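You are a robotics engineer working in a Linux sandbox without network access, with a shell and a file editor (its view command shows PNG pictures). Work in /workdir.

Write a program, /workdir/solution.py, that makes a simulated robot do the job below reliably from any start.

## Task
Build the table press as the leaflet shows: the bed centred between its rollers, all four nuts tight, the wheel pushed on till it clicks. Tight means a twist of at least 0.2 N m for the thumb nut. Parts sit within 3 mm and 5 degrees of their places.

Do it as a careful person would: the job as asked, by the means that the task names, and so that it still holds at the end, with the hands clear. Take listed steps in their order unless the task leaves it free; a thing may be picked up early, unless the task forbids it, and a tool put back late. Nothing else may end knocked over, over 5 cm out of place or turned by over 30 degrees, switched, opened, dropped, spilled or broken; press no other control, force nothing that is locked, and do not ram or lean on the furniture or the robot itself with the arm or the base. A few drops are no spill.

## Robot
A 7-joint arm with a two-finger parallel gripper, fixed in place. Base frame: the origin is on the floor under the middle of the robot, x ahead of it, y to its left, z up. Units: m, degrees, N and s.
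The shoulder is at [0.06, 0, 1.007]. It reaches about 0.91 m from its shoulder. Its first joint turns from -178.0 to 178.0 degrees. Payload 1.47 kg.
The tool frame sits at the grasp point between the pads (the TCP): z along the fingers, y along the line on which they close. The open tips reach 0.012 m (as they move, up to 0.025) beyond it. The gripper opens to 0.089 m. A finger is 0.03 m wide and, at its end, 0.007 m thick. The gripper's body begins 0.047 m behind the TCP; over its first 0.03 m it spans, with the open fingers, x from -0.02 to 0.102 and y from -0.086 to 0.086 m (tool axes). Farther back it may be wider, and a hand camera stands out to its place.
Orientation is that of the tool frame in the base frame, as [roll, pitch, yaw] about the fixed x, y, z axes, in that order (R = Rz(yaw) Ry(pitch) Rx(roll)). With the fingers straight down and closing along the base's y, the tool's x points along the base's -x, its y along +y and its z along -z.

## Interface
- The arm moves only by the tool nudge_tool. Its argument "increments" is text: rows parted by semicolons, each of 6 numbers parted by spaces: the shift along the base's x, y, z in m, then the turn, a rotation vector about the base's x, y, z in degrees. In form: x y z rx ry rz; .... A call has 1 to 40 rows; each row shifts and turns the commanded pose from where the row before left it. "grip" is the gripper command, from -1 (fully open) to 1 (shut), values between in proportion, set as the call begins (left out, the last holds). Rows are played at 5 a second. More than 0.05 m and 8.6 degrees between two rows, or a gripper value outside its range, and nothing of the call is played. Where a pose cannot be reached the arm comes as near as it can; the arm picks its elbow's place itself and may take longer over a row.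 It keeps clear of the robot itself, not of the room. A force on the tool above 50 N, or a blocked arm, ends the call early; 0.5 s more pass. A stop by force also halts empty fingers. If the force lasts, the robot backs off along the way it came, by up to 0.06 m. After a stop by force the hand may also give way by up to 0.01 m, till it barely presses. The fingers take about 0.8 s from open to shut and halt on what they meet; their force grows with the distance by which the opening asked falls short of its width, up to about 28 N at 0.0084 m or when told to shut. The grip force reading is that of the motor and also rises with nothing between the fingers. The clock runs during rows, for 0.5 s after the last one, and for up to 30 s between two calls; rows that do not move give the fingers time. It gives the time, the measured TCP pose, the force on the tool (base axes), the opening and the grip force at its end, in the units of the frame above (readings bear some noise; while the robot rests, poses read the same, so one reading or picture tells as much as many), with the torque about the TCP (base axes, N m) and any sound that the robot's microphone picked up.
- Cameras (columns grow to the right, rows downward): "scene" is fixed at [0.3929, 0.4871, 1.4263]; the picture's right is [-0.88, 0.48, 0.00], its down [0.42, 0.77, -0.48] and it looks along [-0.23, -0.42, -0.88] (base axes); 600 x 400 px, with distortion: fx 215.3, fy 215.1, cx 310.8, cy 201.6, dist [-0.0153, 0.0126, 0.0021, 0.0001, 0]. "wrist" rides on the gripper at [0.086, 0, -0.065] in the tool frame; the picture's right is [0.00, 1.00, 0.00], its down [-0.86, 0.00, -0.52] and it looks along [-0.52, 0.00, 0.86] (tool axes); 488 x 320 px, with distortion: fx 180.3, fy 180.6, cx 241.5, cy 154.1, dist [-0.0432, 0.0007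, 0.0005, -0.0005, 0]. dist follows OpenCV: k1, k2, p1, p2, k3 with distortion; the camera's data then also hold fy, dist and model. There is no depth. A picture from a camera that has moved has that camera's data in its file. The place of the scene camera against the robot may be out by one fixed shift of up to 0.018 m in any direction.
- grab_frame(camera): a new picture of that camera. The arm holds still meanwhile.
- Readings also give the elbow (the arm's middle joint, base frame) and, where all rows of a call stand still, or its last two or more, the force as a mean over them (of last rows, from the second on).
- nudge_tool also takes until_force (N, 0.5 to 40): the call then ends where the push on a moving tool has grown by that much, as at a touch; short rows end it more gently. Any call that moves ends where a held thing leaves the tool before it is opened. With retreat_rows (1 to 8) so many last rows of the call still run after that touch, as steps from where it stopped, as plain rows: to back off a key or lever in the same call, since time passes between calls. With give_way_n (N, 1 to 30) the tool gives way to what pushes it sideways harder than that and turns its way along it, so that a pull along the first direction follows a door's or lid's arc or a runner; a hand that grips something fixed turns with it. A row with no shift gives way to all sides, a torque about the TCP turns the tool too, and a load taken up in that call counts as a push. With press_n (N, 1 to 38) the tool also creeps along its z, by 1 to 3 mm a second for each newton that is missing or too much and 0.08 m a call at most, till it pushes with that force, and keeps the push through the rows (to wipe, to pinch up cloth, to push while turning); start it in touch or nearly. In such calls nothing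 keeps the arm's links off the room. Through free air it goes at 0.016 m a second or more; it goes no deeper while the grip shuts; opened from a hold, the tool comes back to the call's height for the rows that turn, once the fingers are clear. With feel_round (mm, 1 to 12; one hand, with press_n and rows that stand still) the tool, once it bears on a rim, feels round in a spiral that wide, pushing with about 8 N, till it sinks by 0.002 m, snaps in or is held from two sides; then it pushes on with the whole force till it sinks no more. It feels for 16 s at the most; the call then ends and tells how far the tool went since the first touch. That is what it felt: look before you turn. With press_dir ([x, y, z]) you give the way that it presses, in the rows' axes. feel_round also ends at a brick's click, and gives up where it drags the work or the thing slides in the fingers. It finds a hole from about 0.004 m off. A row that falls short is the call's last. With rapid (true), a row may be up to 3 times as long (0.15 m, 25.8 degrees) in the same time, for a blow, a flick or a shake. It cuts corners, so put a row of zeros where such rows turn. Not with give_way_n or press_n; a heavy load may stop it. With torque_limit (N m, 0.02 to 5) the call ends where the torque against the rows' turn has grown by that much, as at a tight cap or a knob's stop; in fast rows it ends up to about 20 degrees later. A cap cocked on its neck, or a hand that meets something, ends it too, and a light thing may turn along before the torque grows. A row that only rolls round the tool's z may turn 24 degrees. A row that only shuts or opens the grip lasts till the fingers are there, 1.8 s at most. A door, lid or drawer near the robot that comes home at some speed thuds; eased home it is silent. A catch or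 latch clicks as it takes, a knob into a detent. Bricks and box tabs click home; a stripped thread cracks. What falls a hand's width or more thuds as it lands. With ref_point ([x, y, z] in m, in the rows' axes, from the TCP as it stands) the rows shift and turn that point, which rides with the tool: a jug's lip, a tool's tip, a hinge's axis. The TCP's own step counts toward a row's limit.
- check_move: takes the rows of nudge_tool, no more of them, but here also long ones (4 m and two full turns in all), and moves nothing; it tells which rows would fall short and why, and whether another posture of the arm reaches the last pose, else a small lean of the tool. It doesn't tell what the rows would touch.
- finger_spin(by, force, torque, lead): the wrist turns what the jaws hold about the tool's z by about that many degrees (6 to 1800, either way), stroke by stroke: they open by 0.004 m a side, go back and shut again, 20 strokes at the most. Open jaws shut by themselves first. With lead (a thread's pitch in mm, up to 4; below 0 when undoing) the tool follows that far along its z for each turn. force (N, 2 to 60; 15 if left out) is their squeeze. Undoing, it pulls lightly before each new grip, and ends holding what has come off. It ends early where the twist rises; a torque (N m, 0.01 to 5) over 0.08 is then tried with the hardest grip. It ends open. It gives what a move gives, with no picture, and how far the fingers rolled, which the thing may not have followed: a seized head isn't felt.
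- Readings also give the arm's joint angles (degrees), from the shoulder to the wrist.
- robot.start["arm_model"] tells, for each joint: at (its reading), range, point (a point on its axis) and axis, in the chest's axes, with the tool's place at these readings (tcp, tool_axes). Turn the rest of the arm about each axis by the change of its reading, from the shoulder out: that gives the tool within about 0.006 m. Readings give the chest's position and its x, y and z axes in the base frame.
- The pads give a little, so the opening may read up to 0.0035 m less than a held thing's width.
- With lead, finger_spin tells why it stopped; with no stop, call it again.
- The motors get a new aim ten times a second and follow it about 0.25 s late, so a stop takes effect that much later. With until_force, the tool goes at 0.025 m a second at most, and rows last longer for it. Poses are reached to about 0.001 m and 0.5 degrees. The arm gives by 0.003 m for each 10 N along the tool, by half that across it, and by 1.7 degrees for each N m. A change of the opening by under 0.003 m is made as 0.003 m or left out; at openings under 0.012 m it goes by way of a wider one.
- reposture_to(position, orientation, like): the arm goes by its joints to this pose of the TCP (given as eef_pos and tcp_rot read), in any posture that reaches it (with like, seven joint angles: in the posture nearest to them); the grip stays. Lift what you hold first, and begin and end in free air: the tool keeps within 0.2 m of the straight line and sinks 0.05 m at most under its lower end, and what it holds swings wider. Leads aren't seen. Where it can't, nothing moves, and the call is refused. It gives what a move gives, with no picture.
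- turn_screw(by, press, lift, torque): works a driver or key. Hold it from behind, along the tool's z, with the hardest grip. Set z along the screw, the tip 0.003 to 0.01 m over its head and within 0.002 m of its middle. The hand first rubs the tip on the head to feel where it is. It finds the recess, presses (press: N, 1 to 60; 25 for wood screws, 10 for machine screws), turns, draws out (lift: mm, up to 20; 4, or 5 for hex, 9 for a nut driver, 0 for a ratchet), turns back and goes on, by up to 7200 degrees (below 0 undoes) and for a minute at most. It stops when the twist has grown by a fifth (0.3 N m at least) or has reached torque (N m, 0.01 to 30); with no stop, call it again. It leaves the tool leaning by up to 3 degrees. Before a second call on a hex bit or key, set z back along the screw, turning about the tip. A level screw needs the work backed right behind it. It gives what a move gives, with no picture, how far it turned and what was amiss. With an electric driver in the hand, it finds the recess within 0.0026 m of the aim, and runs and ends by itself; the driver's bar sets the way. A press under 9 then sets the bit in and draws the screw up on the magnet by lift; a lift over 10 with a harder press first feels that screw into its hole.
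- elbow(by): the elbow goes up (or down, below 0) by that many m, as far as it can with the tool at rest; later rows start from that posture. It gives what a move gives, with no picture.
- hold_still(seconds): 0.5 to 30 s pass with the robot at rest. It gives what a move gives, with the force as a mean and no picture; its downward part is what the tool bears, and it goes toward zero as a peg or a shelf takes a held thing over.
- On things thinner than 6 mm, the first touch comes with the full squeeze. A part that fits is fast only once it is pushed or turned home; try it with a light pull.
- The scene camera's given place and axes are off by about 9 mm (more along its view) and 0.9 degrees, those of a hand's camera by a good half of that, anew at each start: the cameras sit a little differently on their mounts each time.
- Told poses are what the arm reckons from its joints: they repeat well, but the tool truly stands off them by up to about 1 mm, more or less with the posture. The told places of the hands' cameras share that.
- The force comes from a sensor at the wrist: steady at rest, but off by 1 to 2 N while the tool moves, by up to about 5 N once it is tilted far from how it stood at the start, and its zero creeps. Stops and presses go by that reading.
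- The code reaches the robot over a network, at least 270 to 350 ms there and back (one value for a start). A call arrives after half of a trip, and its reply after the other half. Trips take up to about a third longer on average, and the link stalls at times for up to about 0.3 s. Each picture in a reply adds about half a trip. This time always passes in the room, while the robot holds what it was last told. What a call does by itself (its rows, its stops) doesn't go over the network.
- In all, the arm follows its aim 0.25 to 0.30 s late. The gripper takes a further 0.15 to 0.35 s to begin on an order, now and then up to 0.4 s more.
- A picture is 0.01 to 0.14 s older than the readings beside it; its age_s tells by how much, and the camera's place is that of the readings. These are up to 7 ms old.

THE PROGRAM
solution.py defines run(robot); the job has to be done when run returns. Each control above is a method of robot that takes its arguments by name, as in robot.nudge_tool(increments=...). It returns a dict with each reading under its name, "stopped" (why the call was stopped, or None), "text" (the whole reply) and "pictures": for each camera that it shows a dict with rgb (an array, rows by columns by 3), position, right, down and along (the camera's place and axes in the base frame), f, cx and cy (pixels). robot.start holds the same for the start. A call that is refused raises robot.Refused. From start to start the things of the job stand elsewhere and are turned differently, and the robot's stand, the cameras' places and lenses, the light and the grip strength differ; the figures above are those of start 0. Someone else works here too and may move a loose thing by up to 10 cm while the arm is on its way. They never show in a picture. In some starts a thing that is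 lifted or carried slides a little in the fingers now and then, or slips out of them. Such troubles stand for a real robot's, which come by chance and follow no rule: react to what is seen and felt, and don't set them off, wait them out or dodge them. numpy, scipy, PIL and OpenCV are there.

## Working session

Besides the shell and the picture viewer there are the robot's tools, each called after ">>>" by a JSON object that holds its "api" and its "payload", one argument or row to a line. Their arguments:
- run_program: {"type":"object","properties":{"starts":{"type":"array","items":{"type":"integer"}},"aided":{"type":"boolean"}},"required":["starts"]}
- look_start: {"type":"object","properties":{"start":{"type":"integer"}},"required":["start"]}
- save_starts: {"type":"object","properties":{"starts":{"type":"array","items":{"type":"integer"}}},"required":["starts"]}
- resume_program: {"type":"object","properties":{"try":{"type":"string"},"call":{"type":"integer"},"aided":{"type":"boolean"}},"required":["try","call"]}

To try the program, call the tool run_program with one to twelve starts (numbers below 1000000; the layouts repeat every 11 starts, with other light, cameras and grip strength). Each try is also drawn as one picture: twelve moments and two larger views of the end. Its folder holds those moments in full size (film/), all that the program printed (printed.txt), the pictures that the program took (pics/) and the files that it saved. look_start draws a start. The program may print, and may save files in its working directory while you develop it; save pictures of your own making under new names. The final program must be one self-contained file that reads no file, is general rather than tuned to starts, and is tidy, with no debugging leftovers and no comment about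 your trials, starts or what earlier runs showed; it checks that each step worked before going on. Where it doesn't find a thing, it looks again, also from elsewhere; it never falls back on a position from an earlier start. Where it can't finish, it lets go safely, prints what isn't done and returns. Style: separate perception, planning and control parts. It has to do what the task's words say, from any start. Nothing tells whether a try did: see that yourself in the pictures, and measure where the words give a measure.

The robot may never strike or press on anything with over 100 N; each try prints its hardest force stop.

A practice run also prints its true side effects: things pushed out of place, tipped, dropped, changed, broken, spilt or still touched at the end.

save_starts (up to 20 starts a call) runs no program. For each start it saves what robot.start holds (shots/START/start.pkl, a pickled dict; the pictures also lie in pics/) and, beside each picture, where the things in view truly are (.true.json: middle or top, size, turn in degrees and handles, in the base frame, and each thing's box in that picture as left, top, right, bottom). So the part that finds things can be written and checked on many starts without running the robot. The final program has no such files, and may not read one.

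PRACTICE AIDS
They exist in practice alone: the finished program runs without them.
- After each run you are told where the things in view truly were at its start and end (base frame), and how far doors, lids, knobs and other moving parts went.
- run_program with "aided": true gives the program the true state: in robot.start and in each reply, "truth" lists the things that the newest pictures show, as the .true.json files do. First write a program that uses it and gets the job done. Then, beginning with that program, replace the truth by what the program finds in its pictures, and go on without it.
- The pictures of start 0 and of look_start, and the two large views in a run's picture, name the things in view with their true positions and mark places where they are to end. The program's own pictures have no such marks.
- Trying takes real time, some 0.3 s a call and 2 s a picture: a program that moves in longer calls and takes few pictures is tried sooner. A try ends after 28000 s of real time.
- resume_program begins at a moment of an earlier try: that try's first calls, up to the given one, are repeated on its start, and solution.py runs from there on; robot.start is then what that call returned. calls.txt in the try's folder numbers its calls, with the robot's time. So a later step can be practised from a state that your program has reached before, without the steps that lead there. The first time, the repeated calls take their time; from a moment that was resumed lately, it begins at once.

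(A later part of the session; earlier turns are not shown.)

```bash
cd /workdir/dev; cat src/f_plan.py
```

```text
# =============================================================================
# 3. Planning
# =============================================================================

CRUISING_HEIGHT = BENCH_HEIGHT + 0.165      # the hand travels above all that may stand on the bench
CARRYING_ROOM = 0.02                        # but it keeps a load this close over what is below
BACK_OFF = 0.05                             # from where the hand goes straight in to a grasp
NEAR_MISS = 1.2 * MM                        # the least room that the fingers should leave
GRAZING = -2 * MM                           # and the least where a loose part can't be had otherwise
DETOURS = [(0, 0), (0, 0.04), (0.04, 0.09), (0.04, -0.04), (0.08, 0.16), (0.14, 0.24)]     # farther up, and inward
MAST_BEARING = 112                          # where the arm would meet the scene camera's mast
UNREACHABLE = 1000.0


def obstacles(room, *without):
    return BENCH + room.solids(*without).boxed()


def room_left(solids, poses, others, enough=0.03):
    """The room that some solids leave to others at each of many poses."""
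    poses = np.reshape(poses, (-1, 4, 4))
    return solids.at_each(poses).gaps(others, enough).reshape(len(poses), len(solids)).min(1)


class Kinematics:
    """The arm with its elbow up, in the upright plane through the shoulder and the wrist."""

    def __init__(self, model, chest, tool, mast_side):
        self.home, self.limits, self.tool = np.array(model['at']), np.array(model['range']), tool
        self.limits[0, int(mast_side > 0)] = mast_side * MAST_BEARING
        self.points, self.axes = carry(chest, model['point']), unit(model['axis']) @ chest[:3, :3].T
        self.shoulder = self.points[0]

    def chain(self, angles):
        """For rows of joint angles: the tool's poses, and the joints' places and axes."""
        turned = np.radians(np.reshape(angles, (-1, 7)) - self.home)[..., None, None]
        motion, points, axes = np.tile(np.eye(4), (len(turned), 1, 1)), [], []
        for k, (point, axis) in enumerate(zip(self.points, self.axes)):
            points.append(motion[:, :3, :3] @ point + motion[:, :3, 3])
            axes.append(motion[:, :3, :3] @ axis)
            spin = np.zeros((4, 4))
            spin[:3, :3] = np.cross(np.eye(3), axis)
            spin[:3, 3] = np.cross(point, axis)
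            motion = motion @ (np.eye(4) + np.sin(turned[:, k]) * spin + (1 - np.cos(turned[:, k])) * (spin @ spin))
        return motion @ self.tool, np.stack(points, 1), np.stack(axes, 1)

    def solve(self, tools):
        """Joint angles for tool poses, and how awkward each posture is."""
        tools = np.reshape(tools, (-1, 4, 4))
        wrist = tools[:, :3, 3] - 0.25 * tools[:, :3, 2] - self.shoulder
        facing = np.degrees(np.arctan2(wrist[:, 1], wrist[:, 0]))
        roll = np.degrees(np.arctan2(tools[:, 1, 0] + tools[:, 0, 1], tools[:, 0, 0] - tools[:, 1, 1]))
        angles = np.tile([0.0, 15, 0, 85, 0, 70, 0], (len(tools), 1))
        angles[:, 0], angles[:, 6] = facing, wrap(facing - roll)
        free = [0, 1, 3, 4, 5, 6]
        for _ in range(16):
            reached, points, axes = self.chain(angles)
            swing = np.cross(reached[:, :3, :3], tools[:, :3, :3], axis=1).sum(2) / 2
            miss = np.c_[tools[:, :3, 3] - reached[:, :3, 3], 0.3 * swing]
            effect = np.concatenate([np.cross(axes, reached[:, None, :3, 3] - points), 0.3 * axes], 2)[:, free]
            step = np.degrees(np.linalg.solve(effect @ np.swapaxes(effect, 1, 2) + 1e-4 * np.eye(6), effect @ miss[..., None]))[..., 0]
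            angles[:, free] += step / np.maximum(np.abs(step).max(1, keepdims=True) / 25, 1)
        angles[:, 6] = wrap(angles[:, 6])
        elbow, twisted, bent, rolled = angles[:, 3], np.abs(angles[:, 4]), angles[:, 5], np.abs(angles[:, 6])
        excess = np.array([(70 - elbow) / 35, (twisted - 40) / 40, (40 - bent) / 25, (bent - 125) / 25, (rolled - 100) / 45])
        lean = np.degrees(np.arccos(np.clip(-tools[:, 2, 2], -1, 1)))
        awkward = (np.maximum(excess, 0) ** 2).sum(0) + (lean / 45) ** 2
        possible = ((np.linalg.norm(miss, axis=1) < 0.2 * MM) & (elbow > 36) & (bent > 12) & (rolled < 170)
                    & (angles > self.limits[:, 0] + 4).all(1) & (angles < self.limits[:, 1] - 4).all(1))
        return angles, np.where(possible, awkward, UNREACHABLE)

    def forearm_room(self, angles, others):
        """The room that the forearm and the wrist's bend leave, for rows of joint angles."""
        _, points, axes = self.chain(angles)
        along, across = axes[:, 4], axes[:, 5]
        wrists = np.tile(np.eye(4), (len(points), 1, 1))
        wrists[:, :3] = np.stack([np.cross(across, along), across, along, points[:, 4]], -1)
        return room_left(box(100, 100, (-380, 0)) + box(110, 150, 110), wrists, others)

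    def outward(self, point):
        return unit((point - self.shoulder) * [1, 1, 0])


# ---- paths ----

def lowest(solids, tool):
    return -solids.at(tool).extent(-Z)


def eased(rows):
    """Shares of a way of so many rows at full speed, easing in and out."""
    return (1 - np.cos(np.linspace(0, np.pi, int(1.7 * rows) + 3))) / 2


def line(arm, start, goal, step=0.04):
    """Tool poses and joint angles along a straight leg."""
    tools = np.array([blend(start, goal, share) for share in eased(distance(start, goal) / step)])
    return tools, arm.solve(tools)[0]


def swing(arm, start, goal, step=0.04):
    """Tool poses and joint angles along a leg on which all the joints turn evenly."""
    first, last = arm.solve([start, goal])[0]
    tools = arm.chain(np.linspace(first, last, 6))[0]
    rows = sum(max(distance(a, b), angle(a, b) * 0.0053) for a, b in zip(tools, tools[1:])) / step
    angles = first + eased(rows)[:, None] * (last - first)
    return arm.chain(angles)[0], angles


def plan_route(arm, start, goal, body, others):
    """Legs, each a row of tool poses, along which the hand and its load clear everything; or None."""
    def spare(tools, angles):
        return min(room_left(body, tools, others).min(), arm.forearm_room(angles, others).min())

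    def ways_up(tool, margin):
        """Clear ways to the cruising height, as (rank, bend, top): straight up to the bend, and on from there."""
        rise = max(CRUISING_HEIGHT - lowest(body, tool), 0)
        bends = np.array([shift(share * rise * Z) @ tool for share in (0, 0.35, 0.7)])
        tops = np.array([shift((rise + extra) * Z - inward * arm.outward(tool[:3, 3])) @ tool for extra, inward in DETOURS])
        bends = [bend for bend in bends[arm.solve(bends)[1] < UNREACHABLE] if spare(*line(arm, tool, bend, 0.02)) >= margin]
        for rank in np.flatnonzero(arm.solve(tops)[1] < UNREACHABLE):
            clear = (bend for bend in bends or [tool] if spare(*line(arm, bend, tops[rank], 0.02)) >= margin)
            yield from ((rank, bend, tops[rank]) for bend in itertools.islice(clear, 1))

    ends = np.array([spare(tool, arm.solve(tool)[0]) for tool in (start, goal)])
    for caution in (1, 0.4):
        margins = np.minimum(0.015, ends - 0.3 * np.abs(ends) - 1 * MM)
        margins = np.minimum(margins, caution * margins)
        if distance(start, goal) < 0.2 and spare(*swing(arm, start, goal, 0.02)) >= margins.min():
            return [swing(arm, start, goal)[0]]
        pairs = itertools.product(ways_up(start, margins[0]), ways_up(goal, margins[1]))
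        for (_, leaving, up), (_, coming, down) in sorted(pairs, key=lambda pair: pair[0][0] + pair[1][0]):
            if spare(*swing(arm, up, down, 0.02)) >= 0.008 + 0.014 * caution:
                legs = [line(arm, start, leaving), line(arm, leaving, up), swing(arm, up, down),
                        line(arm, down, coming), line(arm, coming, goal)]
                return [tools for tools, angles in legs if np.ptp(angles, axis=0).max() > 0.05]
    return None


def sidestep(tool, body, others):
    """The pose at or beside one, and within a straight move of it, that has the most room above it."""
    def spare(start, goal):
        return room_left(body, straight(start, goal, 0.008), others, 0.01).min()

    here = room_left(body, tool, others, 0.005)[0]
    steps = [shift(side * far) @ tool for far in (0, 0.025, 0.05) for side in ring(1, 0.5)]
    return max((step for step in steps if spare(tool, step) > here - 1 * MM), key=lambda step: spare(step, shift(0.12 * Z) @ step))


def safest_track(arm, room, thing, start, goal):
    """Spots from one to another, over which a thing that slips has the least fall and stays at hand."""
    cells, radius = room.cells[::3, ::3], thing.part.shape.radius
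    spots, below = at_height(cells, 0), room.solids(thing, BOARD)
    tall = sum(below.cross(spots + height * Z, spots + Z).any(1) for height in (0.01, 0.04, 0.07, 0.1)).reshape(cells.shape[:2])
    tall = ndimage.gaussian_filter(ndimage.maximum_filter(1.0 * tall, 2 * int(radius / (4 * CELL)) + 3), 1.2)
    brink = np.maximum(0.07 + 0.7 * radius - room.inland[::3, ::3], 0)
    remote = np.maximum(np.abs(np.linalg.norm(cells - arm.shoulder[:2], axis=-1) - 0.52) - 0.2, 0)
    risk = 1 + 2 * tall + 70 * brink + 40 * remote
    first, last = (np.unravel_index(np.linalg.norm(cells - end[:2], axis=-1).argmin(), risk.shape) for end in (start, goal))
    steps, total = list(itertools.product((-1, 0, 1), repeat=2)), np.full(risk.shape, np.inf)
    total[last] = 0
    for _ in total:
        total = np.min([np.roll(total, step, (0, 1)) + risk * np.hypot(*step) for step in steps], axis=0)
    track = [first]
    while track[-1] != last:
        track.append(min((tuple(np.add(track[-1], step) % len(total)) for step in steps), key=total.__getitem__))
    smooth = ndimage.gaussian_filter1d(cells[tuple(np.transpose(track))], 1.5, axis=0, mode='nearest')
    return np.vstack([start[:2], smooth[1:-1], goal[:2]])


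def skimming(tools, body, others):
    """A row of tool poses, each sunk or raised till the hand and its load keep close over what is below."""
    start, goal, tools, along = tools[0], tools[-1], tools.copy(), np.arange(len(tools)) * 6 * MM
    ends = room_left(body, [start, goal], others) - 1 * MM
    margins = np.minimum(CARRYING_ROOM, np.minimum(ends[0] + 0.5 * along, ends[1] + 0.5 * along[::-1]))
    needed = np.full(len(tools), BENCH_HEIGHT + 0.4)
    for step in 0.2 / 2 ** np.arange(8):
        tools[:, 2, 3] = needed - step
        needed -= step * (room_left(body, tools, others) >= margins)
    needed[[0, -1]] = start[2, 3], goal[2, 3]
    tools[:, 2, 3] = (needed - 2 * np.abs(along[:, None] - along)).max(1)
    return np.array([start, *straight(start, tools[0], 0.01), *tools[1:-1], *straight(goal, tools[-1], 0.01)[::-1], goal])


def plan_carry(arm, room, thing, start, goal, body):
    """One low leg for a thing in the fingers, as near to the safest track as the arm can keep; or None."""
    others, middle = obstacles(room, thing), carry(inverse(start), thing.middle)
    track = safest_track(arm, room, thing, thing.middle, carry(goal, middle))
    first, last = arm.solve([start, goal])[0]
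    count = max(2 * len(track), int(np.abs(last - first).max() / 2))
    swung = arm.chain(np.linspace(first, last, count))[0]
    aside = ndimage.zoom(track, (count / len(track), 1), order=1, mode='nearest') - (swung @ np.r_[middle, 1])[:, :2]
    for share in (1, 0.5, 0):
        tools = skimming(np.array([shift(*share * offset, 0) for offset in aside]) @ swung, body, others)
        angles, awkward = arm.solve(tools)
        spare = np.minimum(room_left(body, tools, others), arm.forearm_room(angles, others))
        if (spare.min() > min(0.008, *spare[[0, -1]] - 2 * MM) and awkward.max() < UNREACHABLE
                and np.abs(np.diff(angles, axis=0)).max() < 30):
            return [tools]
    return None


# ---- viewpoints ----

def tool_facing(outward, lean, sway=0, roll=0):
    """The tool pointing down, leaning outward and sideways, with its camera rolled from the outer side."""
    side = np.cross(Z, outward)
    return turn(side, -lean) @ turn(outward, sway) @ turn(Z, roll) @ pose(np.c_[outward, -side, -Z])


def survey_poses(arm, mount, round_number):
    """Tool poses from which the camera sweeps the bench; later rounds look from elsewhere."""
    rings = [[(0.45, 27, range(10, 90, 25)), (0.62, 36, range(92, 0, -22))],
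             [(0.52, 36, range(-25, 120, 24)), (0.66, 30, range(103, -20, -22))],
             [(0.45, 27, range(-110, 140, 30)), (0.62, 36, range(125, -120, -30))]][round_number]
    poses = []
    for radius, lean, bearings in rings:
        for bearing in bearings:
            outward = turn(Z, bearing)[:3, 0]
            tool = tool_facing(outward, lean)
            eye = arm.shoulder * [1, 1, 0] + radius * outward + (BENCH_HEIGHT + 0.37) * Z
            poses.append(shift(eye - carry(tool, mount.place[:3, 3])) @ tool)
    return poses


def viewpoints(arm, mount, point, span, body, others, count, avoid=()):
    """Tool poses from which the camera sees a point from well-spread sides."""
    outward, tools = arm.outward(point), []
    for lean, sway, roll, farther in itertools.product((-20, 0, 20, 40, 55), (-25, 0, 25), range(-120, 121, 30), (0, 0.03, 0.06, 0.11)):
        tool = tool_facing(outward, lean, sway, roll)
        tools.append((shift(point - carry(tool @ mount.place, [0, -0.1 * span, span + farther])) @ tool, farther))
    tools, farther = (np.array(column) for column in zip(*tools))
    angles, awkward = arm.solve(tools)
    eyes = (tools @ mount.place)[:, :3, 3]
    sights = unit(eyes - point)
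    cost = awkward + 14 * farther + 3 * np.maximum(0.6 - sights[:, 2], 0)
    good = np.flatnonzero(awkward < UNREACHABLE)
    good = good[room_left(body, tools[good], others) > 0.022]
    good = good[arm.forearm_room(angles[good], others) > 0.022]
    hidden = others.cross(point + 0.02 * sights[good], eyes[good])[:, ~others.grown(3 * MM).cross(point[None], point + 1e-7)[0]]
    cost[good] += 3 * hidden.any(1)
    chosen, taken = [], [unit(eye - point) for eye in avoid]
    while len(chosen) < min(count, len(good)):
        apart = np.degrees(np.arccos(np.clip(sights[good] @ np.reshape(taken, (-1, 3)).T, -1, 1))).min(1, initial=50)
        preference = 0 if taken else 0.3 * np.abs(np.abs(angles[good, 6]) - 60) / 60
        chosen.append(good[(cost[good] + preference + 4 * (1 - apart / 50) ** 2).argmin()])
        taken.append(sights[chosen[-1]])
    return [tools[k] for k in sorted(chosen, key=lambda k: angles[k, 6])]


# ---- grasps ----

ASIDE = np.r_[-48:-15:6, -12:13:3, 18:49:6] * MM        # places of the pads' middle beside that of a patch
BITES = np.r_[4:13:1.5, 15:34:4] * MM                   # and depths of their tips


@dataclass(eq=False)
class GraspFamily:
    """Grasps that differ only in where the pads lie: the tool's poses in the part's frame, and their merits."""
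    hold: Hold
    tools: np.ndarray
    shallow: np.ndarray         # a cost for a short bite
    lever: np.ndarray           # from the middle of the contact to the middle of the part
< truncated lines 266-313 >
...ps of 15 degrees for what is round, that place a part as one pose does."""
    axis = part.round_about if round_about is None else round_about
    if axis is None:
        return np.array([where @ t for t in part.alike])
    flips = [t for t in part.alike if angle_of(t[:3, :3] @ axis, axis) > 90] + [pose()]
    return np.array([where @ t @ turn(axis, a) for t in flips for a in range(0, 360, 15)])


@dataclass(eq=False)
class Station:
    """Where a part is taken or put: its equal poses, and the straight way along which it leaves or comes."""
    poses: np.ndarray
    way: np.ndarray
    others: Solids
    exact: bool = False         # no grasp in which the part may swivel
    spun: bool = False          # only grasps along the part's axis

    def __post_init__(self):
        self.known, self.served = {}, {}

    def reachable(self, arm, families):
        """For each family of grasps, the poses that the arm can serve, as (awkwardness, index), best first."""
        new = [family for family in families if family not in self.served]
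        if new:
            tools = self.poses[None] @ np.array([family.shallowest for family in new])[:, None]
            allowed = np.array([family.hold.exact or not self.exact for family in new])
            downward = np.nonzero((tools[..., 2, 2] < (-0.99 if self.spun else -0.3)) & allowed[:, None])
            awkward = np.full(tools.shape[:2], UNREACHABLE)
            if len(downward[0]):
                awkward[downward] = arm.solve(tools[downward])[1]
            for family, row in zip(new, awkward):
                self.served[family] = sorted((cost, k) for k, cost in enumerate(row) if cost < UNREACHABLE)
        return [self.served[family] for family in families]

    def costs(self, part, family, k):
        """What each grasp of a family costs at one of the poses, for lack of room and for the twist of the weight."""
        if (family, k) not in self.known:
            where, least = self.poses[k], NEAR_MISS if self.exact else GRAZING
            tools = where @ family.tools
            spare = room_left(hand(opened(family.hold.width)), tools, self.others, 0.005)
            if self.spun:
                spare[np.linalg.norm(family.tools[:, :2, 3], axis=1) > 1 * MM] = least
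            free = np.flatnonzero(spare > least)
            if len(free):
                poses = [*going_in(tools[free])[1:], *(shift(self.way * share) @ tools[free] for share in (0.3, 0.6, 1))]
                along = room_left(hand(opened(family.hold.width)), np.array(poses), self.others, 0.005).reshape(len(poses), -1)
                spare[free] = np.minimum(spare[free], along.min(0))
            lever = np.abs(np.cross(family.lever, where[2, :3]) @ family.tools[0, :3, 1])
            twisting = (0.15 + part.weight) * (lever + 4 * MM) / family.span
            cramped = 0.4 * (1 - spare / 0.005) ** 2 + np.where(spare < NEAR_MISS, 6 + 2 * (NEAR_MISS - spare) / MM, 0)
            self.known[family, k] = np.where(spare > least, twisting + cramped, UNREACHABLE)
        return self.known[family, k]

    def serves(self, arm, tools):
        """For each of some grasps, whether the arm can go in to it and along the way."""
        angles, awkward = arm.solve([tools, tools @ shift(0, 0, -BACK_OFF), shift(self.way) @ tools])
        good = (awkward < UNREACHABLE) & (arm.forearm_room(angles, self.others) > 0.008)
        return good.reshape(3, -1).all(0) & (np.ptp(angles[:, 6].reshape(3, -1), axis=0) < 90)


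@dataclass(eq=False)
class Transfer:
    """How a part is taken from one pose to another."""
    cost: float
    hold: Hold
    grasp: np.ndarray
    source: np.ndarray
    target: np.ndarray
    lift: np.ndarray


def plan_transfer(arm, part, source, target, shunned=(), families=None, limit=30.0):
    """The best one grasp that serves two stations, but for tool poses that are shunned; or None."""
    def is_shunned(take):
        return any(angle(take, tool) < 10 and distance(take, tool) < 0.01 for tool in shunned)

    families = grasp_families(part) if families is None else families
    options = [(take + put, family, i, j)
               for family, takes, puts in zip(families, source.reachable(arm, families), target.reachable(arm, families))
               for (take, i), (put, j) in itertools.product(takes, puts)]
    best = None
    for awkward, family, i, j in sorted(options, key=lambda option: option[0]):
        if awkward > limit - 0.3:
            break
        costs = awkward + family.shallow + source.costs(part, family, i)
        if costs.min() < limit:
            costs = costs + target.costs(part, family, j)
        cheap = [k for k in np.argsort(costs)[:24] if costs[k] < limit and not is_shunned(source.poses[i] @ family.tools[k])]
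        if cheap:
            served = source.serves(arm, source.poses[i] @ family.tools[cheap]) & target.serves(arm, target.poses[j] @ family.tools[cheap])
            if served.any():
                k = cheap[served.argmax()]
                best, limit = Transfer(costs[k], family.hold, family.tools[k], source.poses[i], target.poses[j], source.way), costs[k]
    return best


def taking(part, where, others):
    """The station of a loose part, which is lifted till it is clear of what is round it."""
    rises = np.r_[0.03, 0.02, 0.01, 0.04:0.135:0.01]
    clear = room_left(part.shape.solids, [shift(rise * Z) @ where for rise in rises], others) > 0.5 * MM
    return Station(equal_poses(part, where), rises[clear.argmax()] * Z, others)


def seating(seat, press, others):
    poses = equal_poses(seat.part, press.target(seat), Z if seat.part is WHEEL else None)
    return Station(poses, press.way(seat) * (seat.entry + 0.007), others, True, seat.part is NUT)


def staging_spots(arm, room, thing):
    """A few bare places on the bench within easy reach, the best first."""
    cells = room.cells.reshape(-1, 2)
    taken = room.solids(thing).grown(4 * MM).contain(at_height(cells, 4 * MM))
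    free = room.bare & ~taken.reshape(room.bare.shape)
    margin = cv2.distanceTransform(free.astype(np.uint8), cv2.DIST_L2, 5).ravel() * CELL
    reach = np.linalg.norm(cells - arm.shoulder[:2], axis=1)
    merit = np.minimum(margin, thing.part.shape.radius + 0.045) - 0.25 * np.maximum(np.abs(reach - 0.5) - 0.08, 0)
    merit -= 0.3 * np.maximum(thing.part.shape.radius + 0.06 - room.inland.ravel(), 0)
    merit[margin < 0.7 * thing.part.shape.radius + 6 * MM] = -1
    spots = []
    while len(spots) < 3 and merit.max() > -1:
        spots.append(cells[merit.argmax()])
        merit[np.linalg.norm(cells - spots[-1], axis=1) < 0.12] = -1
    return spots


def plan_staging(arm, room, thing, target, shunned=()):
    """The first of two or three transfers by which a part reaches its target over a bare place, and their cost."""
    part, others = thing.part, obstacles(room, thing)
    source, best = taking(part, thing.pose, others), (None, UNREACHABLE)

    def stations(spot, ups):
        poses = [shift(*spot, BENCH_HEIGHT) @ lying for lying in lying_poses(part, ups)[::4]]
        spare = room_left(part.shape.solids, np.array(poses), room.solids(thing))
        return [taking(part, where, others) for where, gap in zip(poses, spare) if gap > 5 * MM]

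    def cheapest(start, middles, onward, avoid=()):
        firsts = [(plan_transfer(arm, part, start, middle, avoid), middle) for middle in middles]
        found = (None, UNREACHABLE)
        for first, middle in sorted((pair for pair in firsts if pair[0]), key=lambda pair: pair[0].cost):
            if first.cost + 3 < found[1]:
                found = min(found, (first, first.cost + onward(middle)), key=lambda pair: pair[1])
        return found

    def home(station):
        transfer = plan_transfer(arm, part, station, target)
        return transfer.cost if transfer else UNREACHABLE

    for spot in staging_spots(arm, room, thing):
        upright = stations(spot, [Z])
        found = cheapest(source, upright, home, shunned)
        if found[1] > 10 and angle_of(thing.pose[:3, 2], Z) > 45:
            sideways = stations(spot, [up for up in part.ups if up[2] == 0])
            found = min(found, cheapest(source, sideways, lambda station: 2 + cheapest(station, upright, home)[1], shunned),
                        key=lambda pair: pair[1])
        best = min(best, found, key=lambda pair: pair[1])
        if best[1] < 12:
            break
    return best


def plan_tumble(arm, room, thing, shunned=()):
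    """The transfer that leaves a part on a bare place as nearly upright as can be, to fall the rest of the way; or None."""
    part, others = thing.part, obstacles(room, thing)
    source, families = taking(part, thing.pose, others), grasp_families(part)
    families = [family for family, takes in zip(families, source.reachable(arm, families))
                if any(source.costs(part, family, k).min() < UNREACHABLE for _, k in takes)]
    for spot, limit, tilt in itertools.product(staging_spots(arm, room, thing)[:2], (16, 30), range(0, 181, 15)):
        ups = [carry(turn(Z, azimuth) @ turn(X, tilt), Z) for azimuth in range(0, 360, 45 if tilt % 180 else 360)]
        poses = np.array([shift(*spot, BENCH_HEIGHT) @ lying for lying in lying_poses(part, ups)[::4]])
        poses = poses[room_left(part.shape.solids, poses, room.solids(thing)) > 5 * MM]
        transfer = plan_transfer(arm, part, source, Station(poses, 0.03 * Z, others), shunned, families, limit)
        if transfer:
            return transfer
    return None


def plan_fetch(arm, room, thing, target, shunned=()):
    """The next transfer that brings a thing nearer to its target, and whether it ends there; or None."""
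    direct = plan_transfer(arm, thing.part, taking(thing.part, thing.pose, obstacles(room, thing)), target, shunned)
    if direct is None or direct.cost > 6:
        staged, cost = plan_staging(arm, room, thing, target, shunned)
        if staged and (direct is None or cost < direct.cost):
            return staged, False
    return (direct, True) if direct else (plan_tumble(arm, room, thing, shunned), False)


def plan_shove(arm, room, thing):
    """For a thing that no grasp suits: from where the shut fingers can push it into the open, and the push; or None."""
    others, solids, middle = obstacles(room, thing), thing.solids.boxed(), thing.middle
    tall = others[others.centre[:, 2] > middle[2] - 4 * MM]
    hands = np.array([tool_facing(arm.outward(middle), *angles) @ shift(0, 0, -tip_reach(0))
                      for angles in itertools.product((-40, -20, 0, 20, 40, 55), range(-40, 41, 20), range(-120, 121, 30))])

    def openness(push):
        within_reach = 0.3 - abs(np.linalg.norm((middle + push - arm.shoulder)[:2]) - 0.52)
        inland = room.inside_edge(middle + push)[0] - thing.part.shape.radius
        return min(room_left(solids, shift(push), tall, 0.07)[0], within_reach, inland)

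    snug = min(room_left(solids, shift(3 * MM * Z), others)[0], 0) - 1 * MM
    for push in sorted((far * way for far in (0.04, 0.07) for way in ring(1, 0.26)), key=openness, reverse=True):
        way, steps = unit(push), straight(pose(), shift(push), 0.01)
        if openness(push) > openness(0 * Z) + 3 * MM and room_left(solids, shift(3 * MM * Z) @ steps, others).min() > snug:
            tools = shift(middle - way * (solids.extent(-way) + middle @ way + 0.018)) @ hands
            tools = tools[room_left(hand(0), tools, solids, 0.005) > NEAR_MISS]
            for step in (pose(), shift(0.03 * Z), *steps):
                tools = tools[room_left(hand(0), step @ tools, others, 0.005) > NEAR_MISS] if len(tools) else tools
            if len(tools) and arm.solve(tools)[1].min() < UNREACHABLE:
                return tools[arm.solve(tools)[1].argmin()], push
    return None


def plan_parking(arm, room, thing, held, body):
    """A pose on a bare place in which a thing can be set down as it is held; or None."""
    others = obstacles(room, thing)
    for spot in staging_spots(arm, room, thing):
        poses = np.array([shift(*spot, BENCH_HEIGHT) @ turn(Z, yaw) @ lying_poses(thing.part, [up])[0]
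                          for up in thing.part.ups[:thing.part.usual_ups] for yaw in range(0, 360, 15)])
        poses = np.array([nearest_alike(thing.part, where, turn(Z, heading(where[:3, 0]) - heading(thing.pose[:3, 0])) @ thing.pose)
                          for where in poses])
        tools = poses @ inverse(held)
        cost = arm.solve(tools)[1] + 40 * (room_left(body, tools, others) < 0.5 * MM)
        cost += 40 * (room_left(thing.part.shape.solids, poses, room.solids(thing)) < 4 * MM)
        if cost.min() < 40:
            return poses[cost.argmin()]
    return None


def plan_elbow_room(arm, room, press, tool, body):
    """Poses along which the hand can draw the press till the wheel's seat is within its reach; none if it already is."""
    start, seat = press.base.pose, SEATS[-1]
    finished = joined([BASE.shape.solids] + [other.part.shape.solids.at(other.place) for other in SEATS[:-1]]).boxed()
    staying, loose = BENCH + solids_of(room.all(LEAFLET, BOARD)), room.solids(*press.things)
    sources = [taking(WHEEL, wheel.pose, staying) for wheel in room.all(WHEEL)]
    moves = sorted(itertools.product((0, -0.025, -0.045, -0.065, -0.085), (0, 0.02, -0.02), (0, 14, -14, 27, -27)),
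                   key=lambda move: np.hypot(*move[:2]) + abs(move[2]) * MM)
    best = (UNREACHABLE, [])
    for source, (x, y, yaw) in itertools.product(sources, moves):
        where = start @ shift(x, y, 0) @ turn(Z, yaw)
        path = straight(start, where, 3 * MM, 1.5) if x or y or yaw else []
        effort = 4 * bool(path) + 40 * np.hypot(x, y)
        if effort + 3 > best[0]:
            break
        if path:
            tools = np.array(path) @ inverse(start) @ tool
            if (room_left(BASE.shape.solids, path[1:], loose).min() < min(4 * MM, room_left(BASE.shape.solids, start, loose)[0])
                    or room_left(body, tools, loose).min() < 4 * MM or arm.solve(tools)[1].max() > 10
                    or room.inside_edge(BASE.shape.solids.at(where).centre).min() < 0.025):
                continue
        target = Station(equal_poses(WHEEL, where @ seat.place, Z), where[:3, :3] @ seat.way * (seat.entry + 0.012),
                         staying.grown(2 * MM) + finished.at(where), True)
        transfer = plan_transfer(arm, WHEEL, source, target)
        if transfer and transfer.cost + effort < best[0]:
            best = (transfer.cost + effort, path)
    return best[1]


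def search_pattern(directions):
    """Shifts, the smallest first, among which a part that has missed a gap finds it."""
    if len(directions) == 1:
        return [directions[0] * side * step * 0.6 * MM for step in range(1, 6) for side in SIDES]
    rings = ((0.8, 6), (1.6, 12), (2.5, 16))
    return [radius * MM * (np.cos(a) * directions[0] + np.sin(a) * directions[1])
            for radius, count in rings for a in np.arange(count) * 2 * np.pi / count]
```

```bash
cd /workdir/dev; cat t50.py; echo ------; cat t51.py; echo -----; cat truth.py; echo ----; cat chk.py; echo; cat hooks.py
```

```text
from env import *
CASES=[('023_start1',1060,BLOCK),('023_start1',1700,NUT),('023_start3',927,BAR),('023_start7',147,FRAME),('024_start10',811,BAR),('024_start23',784,BAR),('024_start8',434,FELTED_ROLLER),('024_start9',312,BARE_ROLLER),('024_start9',540,BLOCK)]
def case(run,call,part):
    R=Run(run); e=[e for e in R.events if e[0]=='rec' and R.meta[e[1][-1]]['call']<=call and ALLP[e[2][0][0]] is part][-1]
    i=min(k for k,m in enumerate(R.meta) if m['call']>call); K=R.room(i); T=e[2][0][1]
    thing=min(K.all(part),key=lambda t:distance(t.pose,T)); thing.pose=T
    arm=arm_of(int(run.split('start')[1]))
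    return R,e,K,thing,arm
if __name__=='__main__':
    ims=[]
    for c in CASES:
        R,e,K,t,arm=case(*c); b=K.all(BASE)[0]
        print(c[:2],t.part.name,(t.middle*1e3).round(),'in base',(carry(inverse(b.pose),t.middle)*1e3).round(),'up',t.pose[2,:3].round(2),[(o.part.name,round(t.solids.gaps(o.solids).min()*1e3)) for o in K.things if o is not t and t.solids.gaps(o.solids).min()<0.015])
        v=R.view(e[1][1]); u=v.project(t.middle[None]+0.07*np.array([[1,1,0],[-1,-1,0],[1,-1,0],[-1,1,0]]))
        ims.append(overlay(v,[(t.part.shape,t.pose)],330,u,label=c[0]+' '+t.part.name))
    sheet(ims,cols=5)
------
from t50 import *

for c in CASES:
    R,e,K,t,arm=case(*c); b=K.all(BASE)[0]; t0=time.time(); r=plan_shove(arm,K,t); dt=time.time()-t0
    if r is None: print(c[:2],t.part.name,'NONE %.1fs'%dt); continue
    tool,push=r; t.pose=shift(push)@t.pose
    P=Press(b); seat=[s for s in SEATS if s.part is t.part][0]; seat=Seat(seat.part,seat.place,seat.rims)
    others=obstacles(K,t,*[o for o in K.things if P.bears(o) and o.part is t.part])
    tr,fin=plan_fetch(arm,K,t,seating(seat,P,others))
    print(c[:2],t.part.name,'push in base',(push@b.pose[:3,:3]*1e3).round(),'lean %.0f'%angle_of(tool[:3,2],-Z),'%.1fs'%dt,'then',fin,tinfo(arm,tr))
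-----
import re,sys,numpy as np
# lines: "start: base x y yaw; name x y z yaw; ..." in mm
W={'fr':[(60.65,0,801),(-60.65,0,801)],'fe':[(10.1,0,816)],'ba':[(0,0,778)],'bed':[(0,0,806)],'bl':[(66,0,834),(-66,0,834)],'bar':[(66,0,859),(-66,0,859)],'n':[(66*a,42*b,863) for a in(1,-1) for b in (1,-1)],'w':[(96.5,0,816)]}
for line in sys.stdin:
    if ':' not in line: continue
    s,r=line.split(':'); it=[p.split() for p in r.split(';')]; bx,by,yaw=map(float,it[0]); a=np.radians(yaw); R=np.array([[np.cos(a),np.sin(a)],[-np.sin(a),np.cos(a)]]); out=[]
    for p in it[1:]:
        q=np.r_[R@(np.array(p[1:3],float)-[bx,by]),float(p[3])]; d=min((q-w for w in W[p[0]]),key=np.linalg.norm)
        out.append('%s(%.1f,%.1f,%.0f)'%(p[0],*d))
    print(s,' '.join(out))
----
# poor man's undefined-name check
import ast,builtins,sys,symtable
src=open('/workdir/solution.py').read(); top=symtable.symtable(src,'s','exec'); G={s.get_name() for s in top.get_symbols() if s.is_assigned() or s.is_imported() or s.is_namespace()}|set(dir(builtins)); used=set()
def walk(t):
    for s in t.get_symbols():
        if s.is_referenced() and (s.is_global() or t is top):
            used.add(s.get_name())
            if s.get_name() not in G: print('undefined',s.get_name(),t.get_name())
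    for c in t.get_children(): walk(c)
walk(top)
if len(sys.argv)>1:
    print('unused',[s.get_name() for s in top.get_symbols() if s.get_name() not in used])
    T=ast.parse(src); at={n.attr for n in ast.walk(T) if isinstance(n,ast.Attribute)}
    print('unused methods',[f.name for c in T.body if isinstance(c,ast.ClassDef) for f in c.body if isinstance(f,ast.FunctionDef) and f.name not in at and not f.name.startswith('__')])



# ---- DEV HOOKS ----
import pickle, time, traceback, json, os
np.set_printoptions(precision=2, suppress=True, linewidth=200)
CFG = json.load(open('/workdir/dev/cfg.json'))
LOGF = open('log.txt', 'w'); NCALL = [0]; VIEWS = []; T0 = time.time(); JOB = [None]; CPU0 = time.process_time()
ALLP = [LEAFLET, BASE, BOARD, BED, FRAME, WHEEL, FELTED_ROLLER, BARE_ROLLER, BAR, NUT, BLOCK]
def L(*a): print('[%d]' % NCALL[0], *a, file=LOGF, flush=True)
def dpose(a, b):
    return np.r_[(b[:3, 3] - a[:3, 3]) @ a[:3, :3] * 1e3, np.degrees(rotation_vector(a[:3, :3].T @ b[:3, :3]))].round(2)
TRUTH = []
def truth_of(t):
    c = [x for x in TRUTH if x['name'].split()[-1] == t.part.name.split()[-1] and 'centre' in x]
    if not c: return ''
    x = min(c, key=lambda x: np.linalg.norm(x['centre'] - t.middle))
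    return 'TRUE d%s tilt %s' % (((x['centre'] - t.middle) * 1e3).round().astype(int), x.get('tilt'))
class Spy:
    def __init__(s, r): s.r, s.start, s.Refused = r, r.start, r.Refused
    def __getattr__(s, n):
        def f(**k):
            out = getattr(s.r, n)(**k); NCALL[0] += 1
            if n == 'grab_frame' and out.get('truth'): TRUTH[:] = out['truth']
            if n != 'grab_frame':
                rows = k.get('increments', '').count(';') + 1
                extra = [l for l in out['text'].split('\n') if not l.startswith(('time', 'eef_pos', 'tcp_rot', 'wrist_force', 'moment', 'gripper_', 'joint', 'elbow', 'chest'))]
                L('  .', n[:5], rows, {a: (round(b, 3) if isinstance(b, float) else b) for a, b in k.items() if a not in ('increments', 'position', 'orientation', 'like')}, 't%.0f' % out['time'],
                  (np.array(out['eef_pos']) * 1e3).round(1), 'F', np.array(out['wrist_force']), 'M', np.array(out['moment']), 'w%.1f' % (out['gripper_width'] * 1e3), 'j3 %.0f j7 %.0f' % (out['joint angles'][2], out['joint angles'][6]), ' | '.join(extra))
            return out
        return f
def wrap_(owner, name, after=None, before=None):
    g = globals(); f = getattr(owner, name) if owner else g[name]
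    def w(*a, **k):
        pre = before(*a, **k) if before else None
        r = f(*a, **k)
        if after: after(r, pre, *a, **k)
        return r
    setattr(owner, name, w) if owner else g.__setitem__(name, w)
def things_(room): return [(ALLP.index(t.part), t.pose.copy(), t.score) for t in room.things]
def onpic(v, pre, arm):
    v.index = len(VIEWS); j = JOB[0]
    VIEWS.append(dict(call=NCALL[0], pos=arm.tool[:3, 3].copy(), opening=arm.opening, load=arm.load and (ALLP.index(arm.load.thing.part), arm.load.pose.copy()),
                      mount=(arm.mount.told, arm.mount.place.copy(), arm.mount.neutral), things=j.room and things_(j.room)))
wrap_(Arm, 'picture', onpic)
def ix(views): return 'v' + ','.join(str(v.index) for v in views)
EVENTS = []
def ev(kind, views, items): EVENTS.append((kind, [v.index for v in views], [(ALLP.index(p), T.copy()) for p, T in items]))
wrap_(None, 'recognise', lambda r, pre, t, vs, room, *a: (L('recognise', t.part.name, r, ix(vs), 'score %.2f' % (t.score - 1), 'at', t.middle * 1e3, 'up', t.pose[2, :3], 'moved', (t.middle - pre) * 1e3, truth_of(t)), ev('rec', vs, [(t.part, t.pose)])), lambda t, *a: t.middle)
wrap_(None, 'still_there', lambda r, pre, t, v, room: (L('still_there', ix([v]), None if r is None else dpose(t.pose, r)), ev('still', [v], [(t.part, t.pose if r is None else r)])))
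wrap_(None, 'measure_held', lambda r, pre, p, e, v, scr: (L('held', ix([v]), 'sup %.2f n %d' % (r.support, r.count), 'SLID' if r.play[0] > 1 else '', 'd', (carry(r.pose, p.shape.middle) - carry(e, p.shape.middle)) * 1e3, np.degrees(rotation_vector(r.pose[:3, :3] @ e[:3, :3].T))), ev('held', [v], [(p, v.tool @ r.pose)])))
wrap_(Press, 'follow', lambda r, pre, p, vs, room, *a: (L('follow', ix(vs), r, dpose(pre, p.base.pose), 'z %.1f' % (p.base.pose[2, 3] * 1e3)), ev('follow', vs, [(t.part, t.pose) for t in p.things])), lambda p, *a: p.base.pose.copy())
def rel_(p, seat): return (carry(inverse(p.base.pose), p.fitted[seat].middle) - carry(seat.place, seat.part.shape.middle)) * 1e3
wrap_(Press, 'refine', lambda r, pre, p, seat, vs, room, play: (L('refine', seat.part.name, ix(vs), 'sup %.2f' % r, 'off', pre, '->', rel_(p, seat), 'ang %.1f' % p.misfit(seat)[2]), ev('refine', vs, [(seat.part, p.fitted[seat].pose)])), lambda p, seat, *a: rel_(p, seat))
wrap_(None, 'calibrate', lambda r, pre, b, vs, s: L('calibrate', r, ix(vs), dpose(vs[0].mount.told, vs[0].mount.place), b.pose[:3, 3] * 1e3, heading(b.pose[:3, 0])))
wrap_(None, 'take_stock', lambda r, pre, room, vs, kit: L('stock', r, ' | '.join('%s %.2f %s' % (t.part.name.split()[-1], t.score, (t.middle[:2] * 1e3).round().astype(int)) for t in room.things)))
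def onplan(r, pre, arm, room, thing, *a):
    t, final = r
    L('plan', thing.part.name, 'final' if final else 'STAGED', t and 'cost %.1f w%.0f tip %s lean %.0f/%.0f' % (t.cost, t.hold.width * 1e3, (carry(t.grasp, [0, 0, tip_reach(t.hold.width)]) * 1e3).round(), *[angle_of((T @ t.grasp)[:3, 2], -Z) for T in (t.source, t.target)]), '%.1fs' % (time.time() - pre))
wrap_(None, 'plan_fetch', onplan, lambda *a: time.time())
wrap_(Arm, 'feel_for_gap', lambda r, pre, arm, way, sh: L('FELT', r, 'after', (NCALL[0] - pre[1]) // 2, 'taps; shift in tool', dpose(pre[0], arm.tool)[:3]), lambda arm, *a: (arm.tool, NCALL[0]))
wrap_(Arm, 'give_way', before=lambda *a: L('BINDS'))
wrap_(Job, 'slide_in', lambda r, pre, j, seat, goal, *a: L('slid in', r, seat.part.name, 'end off goal (base axes)', (j.arm.tool[:3, 3] - goal[:3, 3]) @ j.press.base.pose[:3, :3] * 1e3, 'ang %.1f' % angle(goal, j.arm.tool)))
wrap_(Job, 'search_for', lambda r, pre, j, p: L('SEARCHED', p.name, '->', r.part.name, r.middle * 1e3, 'up', r.pose[2, :3], 'score %.2f' % (r.score - 1), truth_of(r)))
wrap_(None, 'sightings', lambda r, pre, p, vs, spot, rad, room: L('sightings', ix(vs[-5:]), spot * 1e3, rad, ' | '.join('%.2f %s' % (t.score, (t.middle * 1e3).round().astype(int)) for t in r[:5])))
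def _free(j):
    e = __import__('sys').exc_info()[1]
    if not isinstance(e, Setback): L('Error', traceback.format_exc())
wrap_(Job, 'free_hand', before=_free)
_si = Setback.__init__
def _init(self, *a): L('SETBACK', *a); _si(self, *a)
Setback.__init__ = _init
class Halt(BaseException): pass
class Skip(BaseException): pass
def snap(j, step, seat=None):
    if seat is None: return L('=== ' + step.__name__)
    k = SEATS.index(seat); L('=== seat', k, seat.part.name, 'real %.0fs cpu %.0fs' % (time.time() - T0, time.process_time() - CPU0))
    if j.arm.load is None and not os.path.exists('state%d.pkl' % k):
        m, K = j.arm.mount, j.arm.model
        pickle.dump(dict(call=NCALL[0], mount=vars(m), model=vars(K), room=(j.room.cells, j.room.bare, vars(j.room.clutter)), things=things_(j.room),
                         fitted={SEATS.index(s): j.room.things.index(t) for s, t in j.press.fitted.items()}), open('state%d.pkl' % k, 'wb'))
    if k >= CFG.get('stop', 99): raise Halt()
    if CFG.get('skipnuts') and seat.part is NUT: raise Skip()
wrap_(Job, 'persist', before=snap)
wrap_(Job, 'secure', lambda r, pre, j, seat, g: L('SEATED', seat.part.name, rel_(j.press, seat).round(1), 'ang %.1f' % j.press.misfit(seat)[2]))
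wrap_(Job, 'centre_bed', before=lambda j, t: L('NOTE bed', rel_(j.press, BED_SEAT).round(1)))
wrap_(None, 'plan_elbow_room', lambda r, pre, a, room, p, *x: r and L('NOTE drag', dpose(p.base.pose, r[-1])))
wrap_(None, 'plan_shove', lambda r, pre, a, room, t: L('NOTE shove', t.part.name, r and ((r[1] * 1e3).round(), 'lean %.0f' % angle_of(r[0][:3, 2], -Z))))
wrap_(Press, 'find_again', lambda r, pre, p, vs, room: L('NOTE find_again', r, ix(vs), dpose(pre, p.base.pose)), lambda p, *a: p.base.pose.copy())
wrap_(None, 'plan_carry', lambda r, pre, *a: L('carry', len(r[0])) if r else L('NOTE carried high'))
DROP = dict(pending=False, budget=None, rng=None)
if CFG.get('drops'):
    TRIES = 6
    def _arm_drop(legs, pre, *a):
        if DROP['pending'] and legs and JOB[0].arm.load:
            DROP['budget'] = DROP['rng'].uniform(0.55 if JOB[0].arm.load.thing.part in (BLOCK, BAR, NUT, WHEEL) else 0.03, 0.99) * sum(distance(p, q) for leg in legs for p, q in zip(leg, leg[1:])); DROP['pending'] = False
    wrap_(None, 'plan_route', _arm_drop); wrap_(None, 'plan_carry', _arm_drop)
    _play = Arm.play
    def play(self, poses, **o):
        if DROP['budget'] is None or not self.load: return _play(self, poses, **o)
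        cum = np.cumsum([distance(p, q) for p, q in zip([self.tool, *poses], poses)])
        if cum[-1] < DROP['budget']:
            DROP['budget'] -= cum[-1]; return _play(self, poses, **o)
        k = int(np.argmax(cum >= DROP['budget'])); DROP['budget'] = None
        if k: _play(self, poses[:k])
        rest = [self.tool, *poses[k:k + 3]]; rest = [rest[0], *(s for p, q in zip(rest, rest[1:]) for s in straight(p, q, 0.048, 8.4))]
        L('NOTE DROP', self.load.thing.part.name, 'at', (self.load.thing.middle * 1e3).round(), 'in base', (carry(inverse(JOB[0].press.base.pose), self.load.thing.middle) * 1e3).round())
        self.read(self.call('nudge_tool', increments=rows_through(rest), grip=1 - 2 * min(self.load.width + 0.007, WIDEST) / WIDEST))
        self.read(self.call('nudge_tool', increments='0 0 0 0 0 0', grip=1))
        if self.opening < self.load.width - 3 * MM: self.lose_hold()
        return _play(self, list(poses[k + 2:]) or list(poses[-1:]), **o)
    Arm.play = play
    def tighten(self, seat):
        self.arm.spin(400); self.let_go(); self.press.fitted[seat].pose = self.press.target(seat); self.sound(seat)
    Job.tighten = tighten
    _home = Press.is_home
    Press.is_home = lambda p, seat: seat.part is NUT or _home(p, seat)
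    def build(self):
        DROP['rng'] = np.random.default_rng(CFG['drops'] + int(abs(self.arm.angles).sum() * 1000))
        if self.press is None: self.persist(self.survey)
        for seat in SEATS[len(self.done):]:
            k = SEATS.index(seat)
            if any(c not in self.press.fitted for c in seat.carriers): continue
            DROP['pending'], DROP['budget'] = DROP['rng'].random() < CFG.get('odds', {}).get(str(k), 1), None
            try: self.persist(self.fit, seat); self.done.append(seat)
            except Setback: L('NOTE GAVE UP', k, seat.part.name); print('GAVE UP', k); self.press.fitted.pop(seat, None); self.arm.dropped = None
        DROP['pending'] = False
        if BED_SEAT in self.press.fitted: self.persist(self.finish)
    Job.build = build
def restore(robot, f):
    s = pickle.load(open(f, 'rb')); NCALL[0] = s['call']
    a = Arm.__new__(Arm); a.robot, a.load, a.dropped, a.clicked, a.shut = robot, None, None, False, False
    a.model = Kinematics.__new__(Kinematics); vars(a.model).update(s['model']); a.model.limits[0] = np.minimum(a.model.limits[0], MAST_BEARING); a.mount = Mount(np.eye(4)); vars(a.mount).update(s['mount'])
    a.read(robot.start if 'eef_pos' in robot.start else robot.hold_still(seconds=0.5))
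    keep = Arm.__init__; Arm.__init__ = lambda self, r: vars(self).update(vars(a)); j = Job(robot); Arm.__init__ = keep
    j.room = Room.__new__(Room); j.room.cells, j.room.bare, cl = s['room']; j.room.clutter = Solids(**cl) if isinstance(cl, dict) else Solids(); j.room.inland = inland(j.room.bare); j.room.things = [Thing(ALLP[k], T, c) for k, T, c in s['things']]
    j.press = Press(j.room.all(BASE)[0]); j.press.fitted = {SEATS[k]: j.room.things[i] for k, i in s['fitted'].items()}; j.done = list(j.press.fitted)
    return j
def run(robot):
    robot = Spy(robot)
    j = JOB[0] = restore(robot, CFG['resume']) if CFG.get('resume') else Job(robot)
    try:
        if CFG.get('exec'): exec(open(CFG['exec']).read(), dict(globals(), j=j, arm=j.arm, robot=robot))
        else:
            try: j.build()
            except Skip: j.done = SEATS[:13]; j.build()
            print('BUILT')
    except Halt: pass
    except Exception as e:
        L('Error', traceback.format_exc()); print('EXC', repr(e)[:200])
    L('end real %.0fs cpu %.0fs rss %d MB' % (time.time() - T0, time.process_time() - CPU0, __import__('resource').getrusage(0).ru_maxrss // 1024))
    pickle.dump((VIEWS, EVENTS), open('views.pkl', 'wb'))
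```

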